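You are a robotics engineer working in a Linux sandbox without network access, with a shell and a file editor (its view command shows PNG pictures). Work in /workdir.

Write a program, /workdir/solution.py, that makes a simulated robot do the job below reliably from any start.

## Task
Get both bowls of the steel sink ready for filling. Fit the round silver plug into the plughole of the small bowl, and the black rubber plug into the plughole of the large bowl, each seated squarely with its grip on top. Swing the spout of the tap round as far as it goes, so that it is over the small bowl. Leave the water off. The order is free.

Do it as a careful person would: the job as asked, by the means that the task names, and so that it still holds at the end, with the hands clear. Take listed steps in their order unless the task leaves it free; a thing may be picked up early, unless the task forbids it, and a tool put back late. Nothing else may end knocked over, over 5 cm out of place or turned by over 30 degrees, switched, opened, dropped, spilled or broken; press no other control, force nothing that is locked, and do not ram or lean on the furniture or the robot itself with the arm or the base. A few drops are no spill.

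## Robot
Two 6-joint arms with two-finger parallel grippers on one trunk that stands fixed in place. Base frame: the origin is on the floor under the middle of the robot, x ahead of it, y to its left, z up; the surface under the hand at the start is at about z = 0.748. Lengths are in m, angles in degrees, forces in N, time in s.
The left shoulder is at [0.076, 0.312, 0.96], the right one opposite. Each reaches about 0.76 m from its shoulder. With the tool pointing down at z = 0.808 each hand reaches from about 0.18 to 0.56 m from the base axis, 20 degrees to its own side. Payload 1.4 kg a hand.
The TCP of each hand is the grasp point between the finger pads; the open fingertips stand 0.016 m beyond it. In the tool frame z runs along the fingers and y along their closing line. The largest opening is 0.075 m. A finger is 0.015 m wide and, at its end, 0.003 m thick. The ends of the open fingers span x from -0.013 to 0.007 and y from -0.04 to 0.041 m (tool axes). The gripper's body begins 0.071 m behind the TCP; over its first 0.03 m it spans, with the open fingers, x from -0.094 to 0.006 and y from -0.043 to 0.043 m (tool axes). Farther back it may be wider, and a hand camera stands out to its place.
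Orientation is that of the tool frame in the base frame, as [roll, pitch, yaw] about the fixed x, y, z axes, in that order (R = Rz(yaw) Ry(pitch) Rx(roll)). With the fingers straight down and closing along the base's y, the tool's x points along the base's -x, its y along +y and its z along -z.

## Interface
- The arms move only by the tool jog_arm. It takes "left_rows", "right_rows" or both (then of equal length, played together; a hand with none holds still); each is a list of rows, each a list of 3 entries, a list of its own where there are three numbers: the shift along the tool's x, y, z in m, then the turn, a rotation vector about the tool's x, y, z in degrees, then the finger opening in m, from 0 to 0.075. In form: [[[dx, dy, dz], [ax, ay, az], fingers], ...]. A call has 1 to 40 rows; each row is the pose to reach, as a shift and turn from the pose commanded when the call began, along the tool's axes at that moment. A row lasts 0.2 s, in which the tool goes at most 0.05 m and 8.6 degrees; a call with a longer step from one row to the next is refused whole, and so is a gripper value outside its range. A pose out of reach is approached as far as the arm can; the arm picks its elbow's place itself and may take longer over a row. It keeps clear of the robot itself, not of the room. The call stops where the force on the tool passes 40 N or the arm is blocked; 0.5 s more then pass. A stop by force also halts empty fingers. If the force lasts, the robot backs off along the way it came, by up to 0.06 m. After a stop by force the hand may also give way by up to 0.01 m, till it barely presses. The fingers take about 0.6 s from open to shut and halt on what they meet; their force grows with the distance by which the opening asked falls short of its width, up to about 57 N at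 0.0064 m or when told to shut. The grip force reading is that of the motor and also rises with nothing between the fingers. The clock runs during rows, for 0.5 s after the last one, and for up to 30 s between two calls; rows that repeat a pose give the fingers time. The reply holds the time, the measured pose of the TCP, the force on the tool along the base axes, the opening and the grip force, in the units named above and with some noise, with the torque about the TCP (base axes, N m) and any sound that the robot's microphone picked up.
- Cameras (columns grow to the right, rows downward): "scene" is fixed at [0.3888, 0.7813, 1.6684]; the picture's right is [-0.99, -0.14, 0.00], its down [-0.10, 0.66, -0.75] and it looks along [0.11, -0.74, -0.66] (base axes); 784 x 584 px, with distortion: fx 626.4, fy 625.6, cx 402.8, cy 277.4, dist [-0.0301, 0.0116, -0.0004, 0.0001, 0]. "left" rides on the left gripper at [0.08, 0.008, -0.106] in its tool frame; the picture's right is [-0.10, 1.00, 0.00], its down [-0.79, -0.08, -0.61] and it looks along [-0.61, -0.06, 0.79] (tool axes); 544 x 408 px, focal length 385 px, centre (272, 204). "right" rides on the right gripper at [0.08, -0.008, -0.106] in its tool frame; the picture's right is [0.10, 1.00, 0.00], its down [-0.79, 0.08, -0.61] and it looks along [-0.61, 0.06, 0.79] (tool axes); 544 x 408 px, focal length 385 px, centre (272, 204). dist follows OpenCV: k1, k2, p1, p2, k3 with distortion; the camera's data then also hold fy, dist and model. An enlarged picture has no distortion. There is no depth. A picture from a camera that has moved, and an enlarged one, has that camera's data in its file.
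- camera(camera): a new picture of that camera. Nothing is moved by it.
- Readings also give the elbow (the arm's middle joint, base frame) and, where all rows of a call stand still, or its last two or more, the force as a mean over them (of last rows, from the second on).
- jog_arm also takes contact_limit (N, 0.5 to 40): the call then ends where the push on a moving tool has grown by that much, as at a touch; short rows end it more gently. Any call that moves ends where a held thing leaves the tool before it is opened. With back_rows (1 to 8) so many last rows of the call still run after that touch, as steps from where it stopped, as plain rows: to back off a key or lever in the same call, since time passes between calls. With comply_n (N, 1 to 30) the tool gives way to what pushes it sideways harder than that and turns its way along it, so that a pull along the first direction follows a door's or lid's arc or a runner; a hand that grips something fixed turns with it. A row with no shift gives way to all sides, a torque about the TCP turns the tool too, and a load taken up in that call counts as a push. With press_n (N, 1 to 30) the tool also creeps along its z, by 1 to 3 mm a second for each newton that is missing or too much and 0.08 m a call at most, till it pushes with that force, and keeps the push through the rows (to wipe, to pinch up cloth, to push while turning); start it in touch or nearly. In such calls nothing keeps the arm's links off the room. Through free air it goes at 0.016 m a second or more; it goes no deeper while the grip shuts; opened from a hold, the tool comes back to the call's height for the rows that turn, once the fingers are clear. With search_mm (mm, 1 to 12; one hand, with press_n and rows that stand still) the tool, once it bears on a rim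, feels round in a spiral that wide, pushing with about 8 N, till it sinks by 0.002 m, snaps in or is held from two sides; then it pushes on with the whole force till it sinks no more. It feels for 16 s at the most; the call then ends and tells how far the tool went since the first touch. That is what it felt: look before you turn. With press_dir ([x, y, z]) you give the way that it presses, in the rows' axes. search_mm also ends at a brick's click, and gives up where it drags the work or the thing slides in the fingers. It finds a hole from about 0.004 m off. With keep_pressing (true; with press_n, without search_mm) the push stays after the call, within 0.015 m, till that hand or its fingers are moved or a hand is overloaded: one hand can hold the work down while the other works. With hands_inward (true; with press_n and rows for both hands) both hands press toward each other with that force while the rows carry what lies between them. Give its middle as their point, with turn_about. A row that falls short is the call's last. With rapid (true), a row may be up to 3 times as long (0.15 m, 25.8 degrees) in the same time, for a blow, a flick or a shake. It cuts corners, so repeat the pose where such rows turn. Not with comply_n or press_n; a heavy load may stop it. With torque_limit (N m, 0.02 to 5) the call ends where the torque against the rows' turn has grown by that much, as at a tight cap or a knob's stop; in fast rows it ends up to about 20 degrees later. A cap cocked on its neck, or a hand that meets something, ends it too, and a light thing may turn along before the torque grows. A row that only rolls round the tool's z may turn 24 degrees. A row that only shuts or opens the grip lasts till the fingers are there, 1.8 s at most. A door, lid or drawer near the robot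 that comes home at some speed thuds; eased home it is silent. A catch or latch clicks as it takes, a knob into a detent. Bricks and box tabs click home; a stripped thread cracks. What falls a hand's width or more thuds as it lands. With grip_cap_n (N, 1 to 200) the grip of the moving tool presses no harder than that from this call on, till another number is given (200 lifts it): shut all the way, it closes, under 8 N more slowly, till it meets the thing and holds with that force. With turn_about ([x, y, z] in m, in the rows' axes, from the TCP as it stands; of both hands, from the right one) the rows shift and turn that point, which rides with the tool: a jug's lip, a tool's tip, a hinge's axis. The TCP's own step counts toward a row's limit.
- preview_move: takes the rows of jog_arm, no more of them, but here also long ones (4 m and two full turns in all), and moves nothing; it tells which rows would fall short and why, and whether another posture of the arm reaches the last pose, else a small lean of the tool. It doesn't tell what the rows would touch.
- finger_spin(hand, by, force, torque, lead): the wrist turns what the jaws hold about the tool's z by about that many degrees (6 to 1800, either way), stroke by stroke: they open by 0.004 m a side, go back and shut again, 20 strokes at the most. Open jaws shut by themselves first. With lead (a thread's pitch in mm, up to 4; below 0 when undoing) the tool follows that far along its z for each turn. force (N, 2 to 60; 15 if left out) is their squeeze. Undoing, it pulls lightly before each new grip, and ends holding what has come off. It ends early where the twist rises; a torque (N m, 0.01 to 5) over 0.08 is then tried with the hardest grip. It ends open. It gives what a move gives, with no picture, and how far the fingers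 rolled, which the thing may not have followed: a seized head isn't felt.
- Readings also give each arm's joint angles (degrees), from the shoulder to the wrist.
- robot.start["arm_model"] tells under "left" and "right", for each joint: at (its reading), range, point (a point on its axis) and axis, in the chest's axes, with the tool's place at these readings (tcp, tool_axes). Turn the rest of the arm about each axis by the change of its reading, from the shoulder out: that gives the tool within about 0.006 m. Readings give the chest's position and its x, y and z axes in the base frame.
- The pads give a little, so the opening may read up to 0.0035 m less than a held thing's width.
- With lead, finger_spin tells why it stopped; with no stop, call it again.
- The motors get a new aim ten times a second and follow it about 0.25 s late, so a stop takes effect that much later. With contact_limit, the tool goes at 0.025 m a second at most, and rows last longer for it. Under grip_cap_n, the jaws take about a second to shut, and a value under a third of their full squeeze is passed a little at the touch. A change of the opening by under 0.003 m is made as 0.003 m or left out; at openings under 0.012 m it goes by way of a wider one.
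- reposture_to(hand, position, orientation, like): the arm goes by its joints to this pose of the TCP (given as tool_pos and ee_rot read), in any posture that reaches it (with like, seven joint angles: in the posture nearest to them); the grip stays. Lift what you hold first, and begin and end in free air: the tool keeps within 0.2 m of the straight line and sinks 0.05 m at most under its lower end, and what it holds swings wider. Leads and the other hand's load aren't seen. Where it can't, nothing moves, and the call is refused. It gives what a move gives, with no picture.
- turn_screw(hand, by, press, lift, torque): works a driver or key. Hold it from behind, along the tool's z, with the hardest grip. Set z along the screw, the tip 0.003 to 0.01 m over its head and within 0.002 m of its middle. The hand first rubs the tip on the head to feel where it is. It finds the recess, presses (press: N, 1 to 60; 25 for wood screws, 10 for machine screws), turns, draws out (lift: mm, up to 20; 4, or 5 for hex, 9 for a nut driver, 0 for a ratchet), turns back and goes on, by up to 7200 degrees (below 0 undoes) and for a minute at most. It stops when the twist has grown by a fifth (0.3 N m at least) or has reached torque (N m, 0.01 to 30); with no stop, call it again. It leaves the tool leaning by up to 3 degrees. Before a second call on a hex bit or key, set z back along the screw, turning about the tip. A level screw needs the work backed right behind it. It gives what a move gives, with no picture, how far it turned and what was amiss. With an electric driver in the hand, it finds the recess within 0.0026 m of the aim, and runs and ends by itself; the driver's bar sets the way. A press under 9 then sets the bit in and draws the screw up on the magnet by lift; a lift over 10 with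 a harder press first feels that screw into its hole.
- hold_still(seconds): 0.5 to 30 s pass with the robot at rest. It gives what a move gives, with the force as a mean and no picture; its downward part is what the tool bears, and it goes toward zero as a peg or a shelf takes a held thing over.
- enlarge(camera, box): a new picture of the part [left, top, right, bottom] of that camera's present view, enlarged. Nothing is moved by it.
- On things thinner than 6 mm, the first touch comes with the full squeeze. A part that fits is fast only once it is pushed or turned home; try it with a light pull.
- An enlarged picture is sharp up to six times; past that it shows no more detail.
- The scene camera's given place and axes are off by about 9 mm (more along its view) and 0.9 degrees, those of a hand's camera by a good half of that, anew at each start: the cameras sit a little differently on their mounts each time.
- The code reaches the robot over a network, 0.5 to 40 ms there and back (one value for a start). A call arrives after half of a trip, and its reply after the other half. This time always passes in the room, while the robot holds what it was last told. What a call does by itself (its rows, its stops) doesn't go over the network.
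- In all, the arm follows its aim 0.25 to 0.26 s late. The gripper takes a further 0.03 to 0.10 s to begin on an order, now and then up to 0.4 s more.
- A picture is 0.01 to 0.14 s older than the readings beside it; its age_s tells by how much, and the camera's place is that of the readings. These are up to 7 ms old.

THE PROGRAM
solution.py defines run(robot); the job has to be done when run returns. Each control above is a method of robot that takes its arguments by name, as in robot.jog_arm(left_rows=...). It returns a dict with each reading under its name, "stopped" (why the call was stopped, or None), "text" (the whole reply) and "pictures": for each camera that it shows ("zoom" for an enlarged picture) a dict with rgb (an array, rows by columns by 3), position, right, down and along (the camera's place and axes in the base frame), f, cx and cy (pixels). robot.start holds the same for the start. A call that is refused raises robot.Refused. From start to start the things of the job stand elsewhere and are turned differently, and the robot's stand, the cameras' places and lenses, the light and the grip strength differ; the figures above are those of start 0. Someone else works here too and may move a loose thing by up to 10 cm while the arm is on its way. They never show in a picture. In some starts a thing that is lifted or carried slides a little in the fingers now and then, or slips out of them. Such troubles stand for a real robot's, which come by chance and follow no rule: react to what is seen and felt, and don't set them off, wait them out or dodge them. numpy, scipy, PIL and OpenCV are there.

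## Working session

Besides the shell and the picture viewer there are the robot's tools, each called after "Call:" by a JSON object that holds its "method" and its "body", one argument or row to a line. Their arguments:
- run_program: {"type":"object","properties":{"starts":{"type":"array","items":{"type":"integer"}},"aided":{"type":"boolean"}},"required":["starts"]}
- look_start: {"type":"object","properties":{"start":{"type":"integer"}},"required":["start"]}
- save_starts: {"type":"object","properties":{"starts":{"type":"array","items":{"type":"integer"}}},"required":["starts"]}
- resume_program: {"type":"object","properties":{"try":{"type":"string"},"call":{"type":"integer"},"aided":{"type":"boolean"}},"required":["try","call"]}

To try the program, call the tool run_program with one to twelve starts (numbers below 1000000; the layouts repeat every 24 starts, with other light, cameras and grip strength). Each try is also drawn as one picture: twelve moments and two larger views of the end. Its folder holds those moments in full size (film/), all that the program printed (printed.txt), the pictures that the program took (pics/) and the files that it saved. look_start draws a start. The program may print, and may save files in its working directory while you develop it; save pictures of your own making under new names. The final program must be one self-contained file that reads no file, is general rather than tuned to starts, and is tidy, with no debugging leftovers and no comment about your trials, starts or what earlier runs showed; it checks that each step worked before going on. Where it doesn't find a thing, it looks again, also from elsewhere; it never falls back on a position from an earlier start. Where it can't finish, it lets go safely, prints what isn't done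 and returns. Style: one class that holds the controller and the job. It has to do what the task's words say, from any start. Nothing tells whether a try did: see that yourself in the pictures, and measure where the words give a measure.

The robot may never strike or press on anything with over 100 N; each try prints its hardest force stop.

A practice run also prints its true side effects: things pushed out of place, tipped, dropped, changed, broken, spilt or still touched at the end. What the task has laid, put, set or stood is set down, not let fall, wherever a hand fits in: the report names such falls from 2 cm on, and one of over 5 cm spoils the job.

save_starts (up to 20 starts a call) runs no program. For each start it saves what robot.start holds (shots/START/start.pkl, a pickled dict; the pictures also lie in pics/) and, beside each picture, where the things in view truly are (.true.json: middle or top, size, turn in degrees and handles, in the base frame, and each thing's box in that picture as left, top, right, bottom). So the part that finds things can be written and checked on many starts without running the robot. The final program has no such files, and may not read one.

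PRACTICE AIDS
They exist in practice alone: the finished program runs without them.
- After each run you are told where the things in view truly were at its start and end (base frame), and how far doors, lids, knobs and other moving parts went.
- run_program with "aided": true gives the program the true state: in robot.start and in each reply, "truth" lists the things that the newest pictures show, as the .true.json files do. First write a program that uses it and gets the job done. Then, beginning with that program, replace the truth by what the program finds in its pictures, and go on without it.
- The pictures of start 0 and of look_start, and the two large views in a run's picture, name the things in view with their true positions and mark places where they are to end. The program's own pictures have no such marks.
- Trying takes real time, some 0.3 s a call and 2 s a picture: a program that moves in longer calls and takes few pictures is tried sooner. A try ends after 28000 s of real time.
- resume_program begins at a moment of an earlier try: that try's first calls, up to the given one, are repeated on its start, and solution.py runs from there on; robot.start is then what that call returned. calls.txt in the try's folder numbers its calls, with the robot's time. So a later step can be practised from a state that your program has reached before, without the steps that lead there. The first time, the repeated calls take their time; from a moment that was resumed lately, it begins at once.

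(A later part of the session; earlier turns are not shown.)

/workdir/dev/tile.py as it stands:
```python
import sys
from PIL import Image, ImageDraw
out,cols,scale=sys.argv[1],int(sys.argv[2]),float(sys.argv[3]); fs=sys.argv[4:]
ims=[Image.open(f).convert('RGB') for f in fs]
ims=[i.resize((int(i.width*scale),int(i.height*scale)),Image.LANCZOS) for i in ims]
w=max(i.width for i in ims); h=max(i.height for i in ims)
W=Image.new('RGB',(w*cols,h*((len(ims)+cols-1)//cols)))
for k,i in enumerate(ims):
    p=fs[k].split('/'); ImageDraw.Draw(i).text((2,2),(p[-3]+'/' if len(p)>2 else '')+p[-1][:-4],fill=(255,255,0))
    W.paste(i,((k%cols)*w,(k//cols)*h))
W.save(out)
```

```bash
cd /workdir/dev && sed -n '431,$p' src/b_job.py; cat src/c_debug.py
```

```text
                self.travel(arm, self.overview(arm, plug.foot))
                if not self.sight_plug(plug, 0.15):
                    self.locate_plug(plug)
            elif np.linalg.norm(plug.foot - before) < 0.015:
                break
        else:
            raise RuntimeError("it is not to be seen from close by")
        grasp = self.choose_grasp(plug)
        self.travel(arm, raised(grasp, 0.025))
        for _ in range(3):
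            self.settle(arm, grasp)
            if not self.sight_plug(plug, 0.02):
                raise RuntimeError("it is not between the fingers")
            grasp[:3] = plug.foot + plug.grip_height * UP
            miss = np.abs(self.pose(arm) - grasp)[:3].max()
            if miss < 0.003:
                break
            if miss > 0.015:
                raise RuntimeError("it is not between the fingers")
        self.set_fingers(arm, 0.0)
        if not 0.01 < self.state[f"{arm.side}_grip_width"] < 0.03:
            raise RuntimeError("the fingers missed its grip")
        position, axes = self.tool(arm)
        arm.load = (plug.foot - position) @ axes * [1, 0, 1], UP @ axes
        taken_from, plug.foot = plug.foot, None
        self.rise(arm, 0.02)
        self.sight_load(plug)
        return taken_from

    def measure_plughole(self, plug):
        """Looks past the held plug at the plughole, from nearly the posture in which it will be set in."""
        arm = plug.arm
        for aside in (0.0, 0.07, -0.07, 0.0):
            pose, _ = self.placing_pose(arm, plug.hole, self.heading_to(arm, plug.hole) + about(50, 5))
            self.travel(arm, self.viewpoint(arm, plug.hole, 0.025 + arm.doubt / 2, raised(pose, 0.03) + [0, aside, 0, 0, 0, 0]))
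            before = arm.origin
            if self.sight_plughole(plug) and np.linalg.norm(arm.origin - before) < 0.015:
                return
        if arm.doubt:
            raise RuntimeError("its plughole is not to be seen")

    def set_down(self, plug, goals):
        """Stands the held plug on the first of the goals that the hand can get at, presses it home and lets go."""
        arm = plug.arm
        for goal in goals:
            pose, tight = self.placing_pose(arm, goal, self.heading_to(arm, goal) + about(50, 5))
            if tight < TOO_TIGHT:
                break
        self.travel(arm, raised(pose, 0.02))
        for tries_left in (2, 1, 0):
            self.sight_load(plug)
            pose, _ = self.placing_pose(arm, goal, pose[3:4])
            self.settle(arm, raised(pose, 0.012))
            self.press_down(arm, pose, GIVE)
            self.sight_load(plug)
            position, axes = self.tool(arm)
            foot = position + axes @ arm.load[0]
            if np.abs(foot - goal)[:2].max() < 0.003 and abs(foot[2] - goal[2]) < 0.006 or not tries_left:
                break
            self.rise(arm, 0.018)
        arm.load, plug.foot = None, foot
        self.set_fingers(arm, OPEN)
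        self.rise(arm, 0.03)

    def fit_plug(self, plug):
        taken_from = self.pick_up(plug)
        self.measure_plughole(plug)
        half_way = plug.hole + 0.07 * unit((taken_from - plug.hole) * [1, 1, 0])
        self.set_down(plug, [plug.hole, half_way, taken_from])
        if not self.look_closely(plug, raised(self.pose(plug.arm), -0.03)):
            raise RuntimeError("it is not where it was set down")
        plug.seated = np.linalg.norm((plug.foot - plug.hole)[:2]) < 0.005 and plug.tilt < 6

    def push_spout(self):
        """One stroke on the spout; it is swung home when the hand gets no farther."""
        self.locate_spout()
        arm, headings, poses = self.plan_stroke()
        self.set_fingers(arm, 0.0)
        self.travel(arm, poses[0])
        behind = []
        for step in range(1, len(poses)):
            self.glide(arm, poses[step:step + 1], pushing=True)
            reached = np.linalg.norm(poses[:, :3] - self.pose(arm)[:3], axis=1)
            behind.append(reached[step])
            if behind[-1] > 0.018:
                break
        stalled = behind[-1] > 0.018
        self.glide(arm, poses[max(step - 7, 0):step][::-1], pushing=True)
        self.spout = headings[reached.argmin()]
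        self.park(arm)
        felt = self.spout
        self.locate_spout()
        nozzle = on_spout(NOZZLE, self.spout)
        self.swung = stalled and abs(self.spout - felt) < 10 and inside_bowl(nozzle, SMALL_BOWL) > 0.02

    def recover(self, arm):
        """Sets down what the hand holds, opens it and takes it up and away."""
        if arm.load:
            self.press_down(arm, self.pose(arm), 0.008)
            arm.load = None
        self.set_fingers(arm, OPEN)
        self.rise(arm, 0.03)

    def run(self):
        for arm in self.arms:
            self.calibrate_hand(arm)
        self.locate_sink()
        self.locate_spout()
        for arm in self.arms:
            self.park(arm)
        for plug in self.plugs:
            self.locate_plug(plug)
            for _ in range(4):
                try:
                    self.fit_plug(plug)
                except RuntimeError as trouble:
                    print(f"{plug.name}: {trouble}")
                    self.recover(plug.arm)
                if plug.seated:
                    break
            self.park(plug.arm)
        for _ in range(4):
            self.push_spout()
            if self.swung:
                break


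def run(robot):
    SinkJob(robot).run()


# ---------------- debugging tail (not part of the final program) ----------------
import pickle, traceback, time as _time
_LOG = open("debug.txt", "w")
_N = [0]
_JOB = [None]
_REC = []
def log(*a):
    _LOG.write(" ".join(str(x) for x in a) + "\n"); _LOG.flush()
def mm(v): return str((np.asarray(v) * 1000).round(1).tolist()).replace(" ", "")
def dg(v): return str(np.round(v, 1).tolist()).replace(" ", "")
def ps(p): return mm(p[:3]) + dg(p[3:])
def _save(view, pts, text):
    _N[0] += 1
    im = np.clip(np.exp(view.log) - 10, 0, 255); im = (255 * (im / 255) ** 0.75).astype(np.uint8)
    im[view.free == 0] = im[view.free == 0] * 0.8 + [0, 0, 40]
    for u in (project(view, pts) if len(pts) else []):
        if np.abs(u).max() < 2000: cv2.circle(im, tuple(np.round(u).astype(int).tolist()), 1, (0, 255, 0), -1)
    cv2.putText(im, f"{_N[0]} {text}", (4, im.shape[0] - 8), 0, 0.6, (255, 255, 0), 2)
    cv2.imwrite(f"dbg_{_N[0]:03d}.jpg", im[..., ::-1])
    return _N[0]
_find_plug, _find_plughole, _find_spout, _align = find_plug, find_plughole, find_spout, align_camera
def find_plug(view, parts, places, axis=UP):
    foot, ax, score = _find_plug(view, parts, places, axis)
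    place = lambda p: p @ tilt_to(ax).T + foot
    n = _save(view, place(silhouette(view, parts, place, 0.004)[0]), f"plug {score:.2f}")
    log(f"   #{n} plug", mm(foot), "tilt", dg(np.degrees(ax[:2])), f"score {score:.2f}")
    return foot, ax, score
def find_plughole(view, expected):
    r = _find_plughole(view, expected)
    n = _save(view, ring(DOT_CIRCLE, 0, 12)[1::2] @ r[1].T + r[0] if r else [], "hole" if r else "NO hole")
    log(f"   #{n} hole", r and (mm(r[0] - expected), dg(Rotation.from_matrix(r[1]).as_rotvec(degrees=True))))
    return r
def find_spout(view, headings):
    h, s = _find_spout(view, headings)
    n = _save(view, np.vstack([on_spout(np.linspace(a, b, 6), h) for a, b, _ in SPOUT_RODS]), f"spout {h} {s:.2f}")
    log(f"   #{n} spout", h, f"{s:.2f}")
    return h, s
def align_camera(*a):
    r = _align(*a); log("   align", mm(r[0]), f"{r[2]:.2f}"); return r
class Debug(SinkJob):
    def jog(self, arm, rows, **options):
        try: super().jog(arm, rows, **options)
        finally:
            s = self.state
            _REC.append(dict(side=arm.side, rows=rows, options=options, aim=arm.aim, load=bool(arm.load), state={k: v for k, v in s.items() if k not in ("pictures", "truth")}))
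            log(f"      jog {arm.side[0]} t{s['time_s']} n{len(rows)}", ps(self.pose(arm)), "lead", dg(arm.aim - self.joints(arm)), "F", s[arm.side + "_ft_force"], "w", s[arm.side + "_grip_width"], s[arm.side + "_grip_force"], s["stopped"] or "", [(k, v) for k, v in s.items() if "reach" in k] or "", [(k, v) for k, v in s.items() if "sound" in k or "hear" in k] or "")
def _wrap(name):
    f = getattr(SinkJob, name)
    def g(self, *a, **k):
        d = [getattr(x, "name", None) or getattr(x, "side", None) or (ps(x) if isinstance(x, np.ndarray) and x.shape == (6,) else x if np.isscalar(x) else "") for x in a]
        log(" " * (2 if name in ("travel", "settle", "rise") else 0) + name, *d)
        try: r = f(self, *a, **k)
        except RuntimeError as e:
            log("!!", name, e); raise
        if name in ("sight_plughole", "sight_plug"): log("   origin", mm(a[0].arm.origin), "twist", dg(Rotation.from_matrix(a[0].arm.twist).as_rotvec(degrees=True)), a[0].arm.doubt, r)
        if name == "sight_load": log("   load", mm(a[0].arm.load[0]), dg(np.degrees([np.arctan2(-a[0].arm.load[1][0], -a[0].arm.load[1][2]), a[0].arm.load[1][1]])), r)
        return r
    setattr(Debug, name, g)
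for _n in "travel settle rise press_down park sight_plughole sight_plug sight_load locate_plug locate_spout pick_up measure_plughole set_down fit_plug push_spout recover".split(): _wrap(_n)
def run(robot):
    job = _JOB[0] = Debug(robot)
    try: job.run()
    except Exception:
        log(traceback.format_exc()); print(traceback.format_exc()[-900:])
    pickle.dump((dict((k, v) for k, v in robot.start.items() if k != "pictures"), _REC), open("rec.pkl", "wb"))
    print("END", [(p.seated, p.foot is not None and mm(p.foot - p.hole)) for p in job.plugs], job.swung, job.spout, "pics", _N[0], "t", job.state["time_s"])
```

View /workdir/start0/pics/000_scene.png

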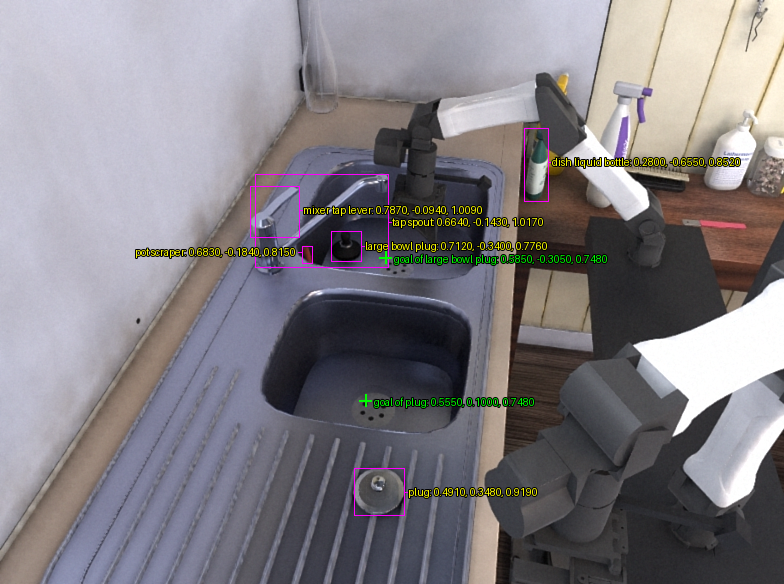

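```bash
cd /workdir && ls runs; ls runs/008_start0 | head -80 | tr '\n' ' '; cat runs/008_start0/printed.txt; grep -v "jog" runs/008_start0/debug.txt | cut -c1-170 | head -120
```

```text
003_start0
004_start0
005_start0
006_start0
006_start15
006_start22
007_start0
008_start0
009_start0
010_start0
calls.txt dbg_001.jpg dbg_002.jpg dbg_003.jpg dbg_004.jpg dbg_005.jpg dbg_006.jpg dbg_007.jpg dbg_008.jpg dbg_009.jpg dbg_010.jpg dbg_011.jpg dbg_012.jpg dbg_013.jpg dbg_014.jpg dbg_015.jpg dbg_016.jpg dbg_017.jpg dbg_018.jpg dbg_019.jpg dbg_020.jpg dbg_021.jpg dbg_022.jpg dbg_023.jpg dbg_024.jpg dbg_025.jpg dbg_026.jpg dbg_027.jpg dbg_028.jpg dbg_029.jpg dbg_030.jpg dbg_031.jpg dbg_032.jpg dbg_033.jpg dbg_034.jpg dbg_035.jpg dbg_036.jpg dbg_037.jpg dbg_038.jpg debug.txt film film.png pics printed.txt rec.pkl solution.py END [(np.True_, '[2.4,-1.5,-4.1]'), (np.True_, '[4.9,-0.1,-2.0]')] True 136.0 pics 38 t 254.3
   align [76.1,8.4,-100.9] 0.90
   align [80.6,-5.3,-108.1] 0.95
   align [-187.9,1092.0,931.4] 0.77
locate_spout
   #1 spout 203.0 0.63
park left
  travel left [-306.7,690.7,302.0][20.0,25.0,0.0]
park right
  travel right [-306.7,-69.3,302.0][-20.0,25.0,0.0]
locate_plug silver plug
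   #2 plug [-90.5,653.1,155.3] tilt [0.6,0.6] score 0.83
fit_plug silver plug
pick_up silver plug
  travel left [-150.4,415.5,245.0][-21.8,11.1,0.0]
sight_plughole silver plug
   #3 hole ('[-6.9,9.6,-7.4]', '[-1.2,3.6,2.7]')
   origin [585.5,-301.8,748.4] twist [-1.9,-3.0,3.1] 0.0 True
  travel left [-199.3,651.5,294.3][7.9,16.1,0.0]
sight_plug silver plug 0.15
   #4 plug [-89.6,648.5,154.1] tilt [-0.2,0.5] score 0.69
   origin [585.5,-301.8,748.4] twist [-1.9,-3.0,3.1] 0.0 True
  travel left [-87.5,648.9,224.9][11.1,22.2,0.0]
sight_plug silver plug 0.13
   #5 plug [-26.6,601.1,156.5] tilt [0.2,-4.3] score 0.60
   origin [585.5,-301.8,748.4] twist [-1.9,-3.0,3.1] 0.0 True
  travel left [-29.8,600.7,227.2][9.9,26.2,0.0]
sight_plug silver plug 0.13
   #6 plug [-21.1,602.5,153.2] tilt [-0.7,-0.2] score 0.80
   origin [585.5,-301.8,748.4] twist [-1.9,-3.0,3.1] 0.0 True
  travel left [-21.1,602.5,207.2][5.1,26.0,0.0]
  settle left [-21.1,602.5,182.2][5.1,26.0,0.0]
sight_plug silver plug 0.02
   #7 plug [-22.2,603.9,153.6] tilt [1.3,0.3] score 0.69
   origin [585.5,-301.8,748.4] twist [-1.9,-3.0,3.1] 0.0 True
  rise left 0.02
sight_load silver plug
   #8 plug [-23.5,602.6,167.5] tilt [0.8,-0.6] score 0.67
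   load [12.7,-0.1,23.7] [26.1,-0.9] True
measure_plughole silver plug
  travel left [-91.8,377.1,112.2][-40.5,14.3,-0.9]
sight_plughole silver plug
   #9 hole None
   origin [585.5,-301.8,748.4] twist [-1.9,-3.0,3.1] 0.0 False
  travel left [-31.2,478.8,123.0][-23.7,19.1,-0.9]
sight_plughole silver plug
   #10 hole None
   origin [585.5,-301.8,748.4] twist [-1.9,-3.0,3.1] 0.0 False
  travel left [-81.7,372.0,58.5][-56.4,14.6,-0.9]
sight_plughole silver plug
   #11 hole None
   origin [585.5,-301.8,748.4] twist [-1.9,-3.0,3.1] 0.0 False
  travel left [-91.8,377.1,112.2][-40.5,14.3,-0.9]
sight_plughole silver plug
   #12 hole None
   origin [585.5,-301.8,748.4] twist [-1.9,-3.0,3.1] 0.0 False
set_down silver plug 
  travel left [-28.9,404.8,46.9][-36.7,26.1,-0.9]
sight_load silver plug
   #13 plug [-32.8,405.3,17.5] tilt [-0.2,1.5] score 0.85
   load [13.2,-0.3,23.6] [24.9,0.2] True
  settle left [-28.2,404.0,39.0][-36.7,24.9,0.2]
press_down left [-28.2,404.0,27.0][-36.7,24.9,0.2] 0.012
sight_load silver plug
   #14 plug [-29.5,405.8,-3.1] tilt [-0.1,0.8] score 0.86
   load [13.6,-0.2,22.6] [24.8,0.5] True
  rise left 0.03
  travel left [-26.2,403.5,66.9][-36.6,25.3,-0.1]
sight_plug silver plug 0.13
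   #15 plug [-27.6,403.5,-4.1] tilt [-1.0,1.3] score 0.85
   origin [585.5,-301.8,748.4] twist [-1.9,-3.0,3.1] 0.0 True
park left
  travel left [-315.5,681.8,301.6][20.0,25.0,0.0]
locate_plug black plug
   #16 plug [127.9,-43.8,-8.0] tilt [0.5,0.8] score 0.84
fit_plug black plug
pick_up black plug
  travel right [-107.0,-0.3,245.0][-1.3,10.6,0.0]
sight_plughole black plug
   #17 hole ('[-3.4,12.5,-6.4]', '[-0.6,3.1,2.2]')
   origin [587.1,-300.0,747.8] twist [-0.3,-3.1,2.3] 0.0 True
  travel right [-55.2,-31.8,244.9][-3.3,23.7,0.0]
sight_plug black plug 0.15
   #18 plug [127.9,-37.0,-1.8] tilt [-0.8,-0.9] score 0.80
   origin [587.1,-300.0,747.8] twist [-0.3,-3.1,2.3] 0.0 True
  travel right [88.8,-35.0,82.5][-3.2,46.5,0.0]
sight_plug black plug 0.13
   #19 plug [130.5,-38.4,-6.4] tilt [-1.8,-0.3] score 0.84
   origin [587.1,-300.0,747.8] twist [-0.3,-3.1,2.3] 0.0 True
  travel right [130.5,-38.4,66.6][-3.3,50.0,0.0]
  settle right [130.5,-38.4,41.6][-3.3,50.0,0.0]
sight_plug black plug 0.02
   #20 plug [130.5,-41.7,-5.9] tilt [-1.5,-0.4] score 0.70
   origin [587.1,-300.0,747.8] twist [-0.3,-3.1,2.3] 0.0 True
  rise right 0.02
sight_load black plug
   #21 plug [131.8,-41.5,3.9] tilt [8.4,-1.7] score 0.21
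   #22 plug [136.5,-41.7,2.5] tilt [2.6,-1.6] score 0.16
   load [38.2,-0.0,31.6] [50.1,-0.1] False
measure_plughole black plug
  travel right [11.7,-80.1,79.5][24.8,33.6,-0.1]
sight_plughole black plug
   #23 hole ('[1.3,-1.4,0.2]', '[2.3,-0.4,0.3]')
   origin [588.3,-304.6,745.0] twist [1.5,-1.7,1.5] 0.0 True
set_down black plug 
  travel right [0.2,0.2,69.6][29.5,50.1,-0.1]
sight_load black plug
   #24 plug [-11.0,9.1,17.7] tilt [-3.0,1.5] score 0.32
   #25 plug [-18.2,6.8,21.5] tilt [-0.3,-0.3] score 0.33
   load [38.2,-0.0,31.6] [50.1,-0.1] False
  settle right [0.2,0.2,61.6][29.5,50.1,-0.1]
press_down right [0.2,0.2,49.6][29.5,50.1,-0.1] 0.012
sight_load black plug
   #26 plug [3.5,13.4,-5.5] tilt [-5.9,-1.8] score 0.23
   #27 plug [3.9,13.6,-5.7] tilt [-6.1,-1.9] score 0.24
   load [38.2,-0.0,31.6] [50.1,-0.1] False
  rise right 0.018
sight_load black plug
   #28 plug [-2.1,12.7,10.0] tilt [-4.7,-2.9] score 0.31
   #29 plug [-5.6,11.1,10.7] tilt [-4.9,-0.7] score 0.33
   load [38.2,-0.0,31.6] [50.1,-0.1] False
```

```bash
cd /workdir/runs/008_start0 && python /workdir/dev/tile.py /workdir/dev/t.png 3 0.9 dbg_009.jpg dbg_010.jpg dbg_011.jpg dbg_020.jpg dbg_023.jpg dbg_026.jpg; grep -v "jog" debug.txt | cut -c1-170 | sed -n '121,$p'; cat /workdir/dev/fake.py | head -80
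```

```text
  settle right [0.2,0.2,61.6][29.5,50.1,-0.1]
press_down right [0.2,0.2,49.6][29.5,50.1,-0.1] 0.012
sight_load black plug
   #30 plug [1.8,12.3,-4.5] tilt [-5.9,-2.3] score 0.25
   #31 plug [5.0,13.4,-3.3] tilt [-2.9,-7.4] score 0.27
   load [38.2,-0.0,31.6] [50.1,-0.1] False
  rise right 0.018
sight_load black plug
   #32 plug [-6.9,9.6,11.3] tilt [-4.4,-0.7] score 0.36
   #33 plug [-6.7,9.6,11.1] tilt [-4.8,0.0] score 0.35
   load [38.2,-0.0,31.6] [50.1,-0.1] False
  settle right [0.2,0.2,61.6][29.5,50.1,-0.1]
press_down right [0.2,0.2,49.6][29.5,50.1,-0.1] 0.012
sight_load black plug
   #34 plug [2.0,10.8,-4.7] tilt [-5.7,-2.2] score 0.25
   #35 plug [2.1,10.9,-4.8] tilt [-5.7,-2.5] score 0.27
   load [38.2,-0.0,31.6] [50.1,-0.1] False
  rise right 0.03
  travel right [-18.4,-20.2,84.4][36.7,41.2,-0.6]
sight_plug black plug 0.13
   #36 plug [4.9,-0.1,-2.0] tilt [-0.7,-1.2] score 0.82
   origin [588.3,-304.6,745.0] twist [1.5,-1.7,1.5] 0.0 True
park right
  travel right [-318.3,-75.4,305.0][-20.0,25.0,0.0]
push_spout
locate_spout
   #37 spout 203.0 0.62
  travel right [35.0,89.6,297.0][74.0,85.0,0.0]
park right
  travel right [-318.3,-75.4,305.0][-20.0,25.0,0.0]
locate_spout
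   #38 spout 136.0 0.59
import sys,time,importlib
import numpy as np
import main as M
from main import *
from common import load
class Fake:
    def __init__(s,st):
        s.start=st; s.st={k:v for k,v in st.items() if k!='pictures'}; s.st['stopped']=None; s.job=None; s.calls=0
    def jog_arm(s,**kw):
        s.calls+=1
        for h in['left','right']:
            rows=kw.get(h+'_rows')
            if not rows: continue
            assert len(rows)<=40
            P=np.array([[0,0,0]]+[r[0] for r in rows]); W=Rotation.from_rotvec([[0,0,0]]+[r[1] for r in rows],degrees=True)
            assert np.linalg.norm(np.diff(P,axis=0),axis=1).max()<0.05,np.linalg.norm(np.diff(P,axis=0),axis=1)
            a=np.degrees((W[:-1].inv()*W[1:]).magnitude()); assert a.max()<8.6,a
            arm=s.job.arms[h=='right']
            p,R=place_tool(arm.aim-np.clip(arm.aim-s.job.joints(arm),-LAG,LAG)); p=p+arm.base
            if 'press_n' in kw: p=np.array(s.st[h+'_tool_pos'])-[0,0,.008]
            s.st=dict(s.st); s.st[h+'_tool_pos']=p; s.st[h+'_ee_rot']=Rotation.from_matrix(R).as_euler('xyz',degrees=True); s.st[h+'_grip_width']=max(rows[-1][2],.019)
        return s.st
class J(SinkJob):
    def calibrate_hand(s,arm): arm.mount=np.array([.0795,.008*arm.sign,-.106]),np.array([[-.1*arm.sign,.995,0],[-.788,-.079*arm.sign,-.61],[-.607,-.061*arm.sign,.792]]).T,np.arctan(np.array([272,204])/385)-.04
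    def locate_sink(s):
        for a in s.arms: a.origin=s.o
    def locate_spout(s):
        if s.spout is None: s.spout=204
    def sight_plug_from_afar(s,p): p.foot=s.T[p.name]; return True
    def sight_plug(s,p,r): p.tilt=0; return True
    def sight_load(s,p): return True
    def sight_plughole(s,p): p.arm.doubt=0; return True
    def name(s,arm,k): return (['f']*6+['L']*(10 if arm.load else 0)+['b']*4+['stalk','cyl','cyl','j6','j5','cam','fa','fa','reach']+['q%d'%i for i in range(6)])[k]
    def route(s,arm,a,b):
        t=time.time(); c=super().route(arm,a,b); T=s.tightness(arm,between(c,.006)); s.note.append(f'r{len(c)-2}:{T.max():.2f}'+s.name(arm,T.max(0).argmax())); s.tr+=time.time()-t
        return c
    def viewpoint(s,arm,target,radius,wish):
        v=super().viewpoint(arm,target,radius,wish); s.note.append('V'+str(((v-wish)*[1e3,1e3,1e3,1,1,1]).round().astype(int)[:5].tolist()).replace(' ','')); return v
    def choose_grasp(s,p):
        g=super().choose_grasp(p); s.note.append(f'G({g[3]:.0f},{g[4]:.0f},{s.tightness(p.arm,g,False).max():.2f})'); return g
    def placing_pose(s,arm,goal,h):
        g,t=super().placing_pose(arm,goal,h)
        if len(h)>1: T=s.tightness(arm,raised(g,.005)); T[6:16]=0; s.note.append(f'P({g[3]:.0f},{g[4]:.0f},{T.max():.2f}{s.name(arm,T.argmax())})')
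        return g,t
    def push_spout(s):
        arm,h,poses=s.plan_stroke(); s.note.append(f'S({arm.side[0]},{h[0]:.0f}-{h[-1]:.0f},skew{poses[0,3]-h[0]+180:.0f},lean{poses[0,4]:.0f})')
        s.set_fingers(arm,0); s.travel(arm,poses[0]); k=(h>=138).sum(); s.glide(arm,poses[1:k]); s.glide(arm,poses[k-5:k][::-1]); s.spout=h[k-1]; s.park(arm); s.swung=h[-1]<131
    def park(s,arm): super().park(arm); s.note.append('|\n  ' if V else '|')
V=len(sys.argv)>1
for i in ([int(a) for a in sys.argv[1:]] or range(24)):
    st,th=load(i); r=Fake(st); j=J(r); r.job=j; j.o=np.array(th['large bowl plughole']['top']); j.note=[]; j.tr=0
    j.T={n:np.r_[th[k]['centre'][:2],th[k]['foot_top_z'][0]]-j.o for n,k in[('silver plug','plug'),('black plug','large bowl plug')]}
    t=time.time()
    try: j.run()
    except RuntimeError as e: print('FAIL',e)
    notes=j.note if V else [n for k,n in enumerate(j.note) if n[0] in 'GPS|' and n not in j.note[:k]]+['maxroute',max(n[3:] for n in j.note if n[0]=='r')]
    print(i,[p.seated for p in j.plugs],j.swung,f'{time.time()-t:.0f}s {j.tr:.0f}s',r.calls,*notes)
```

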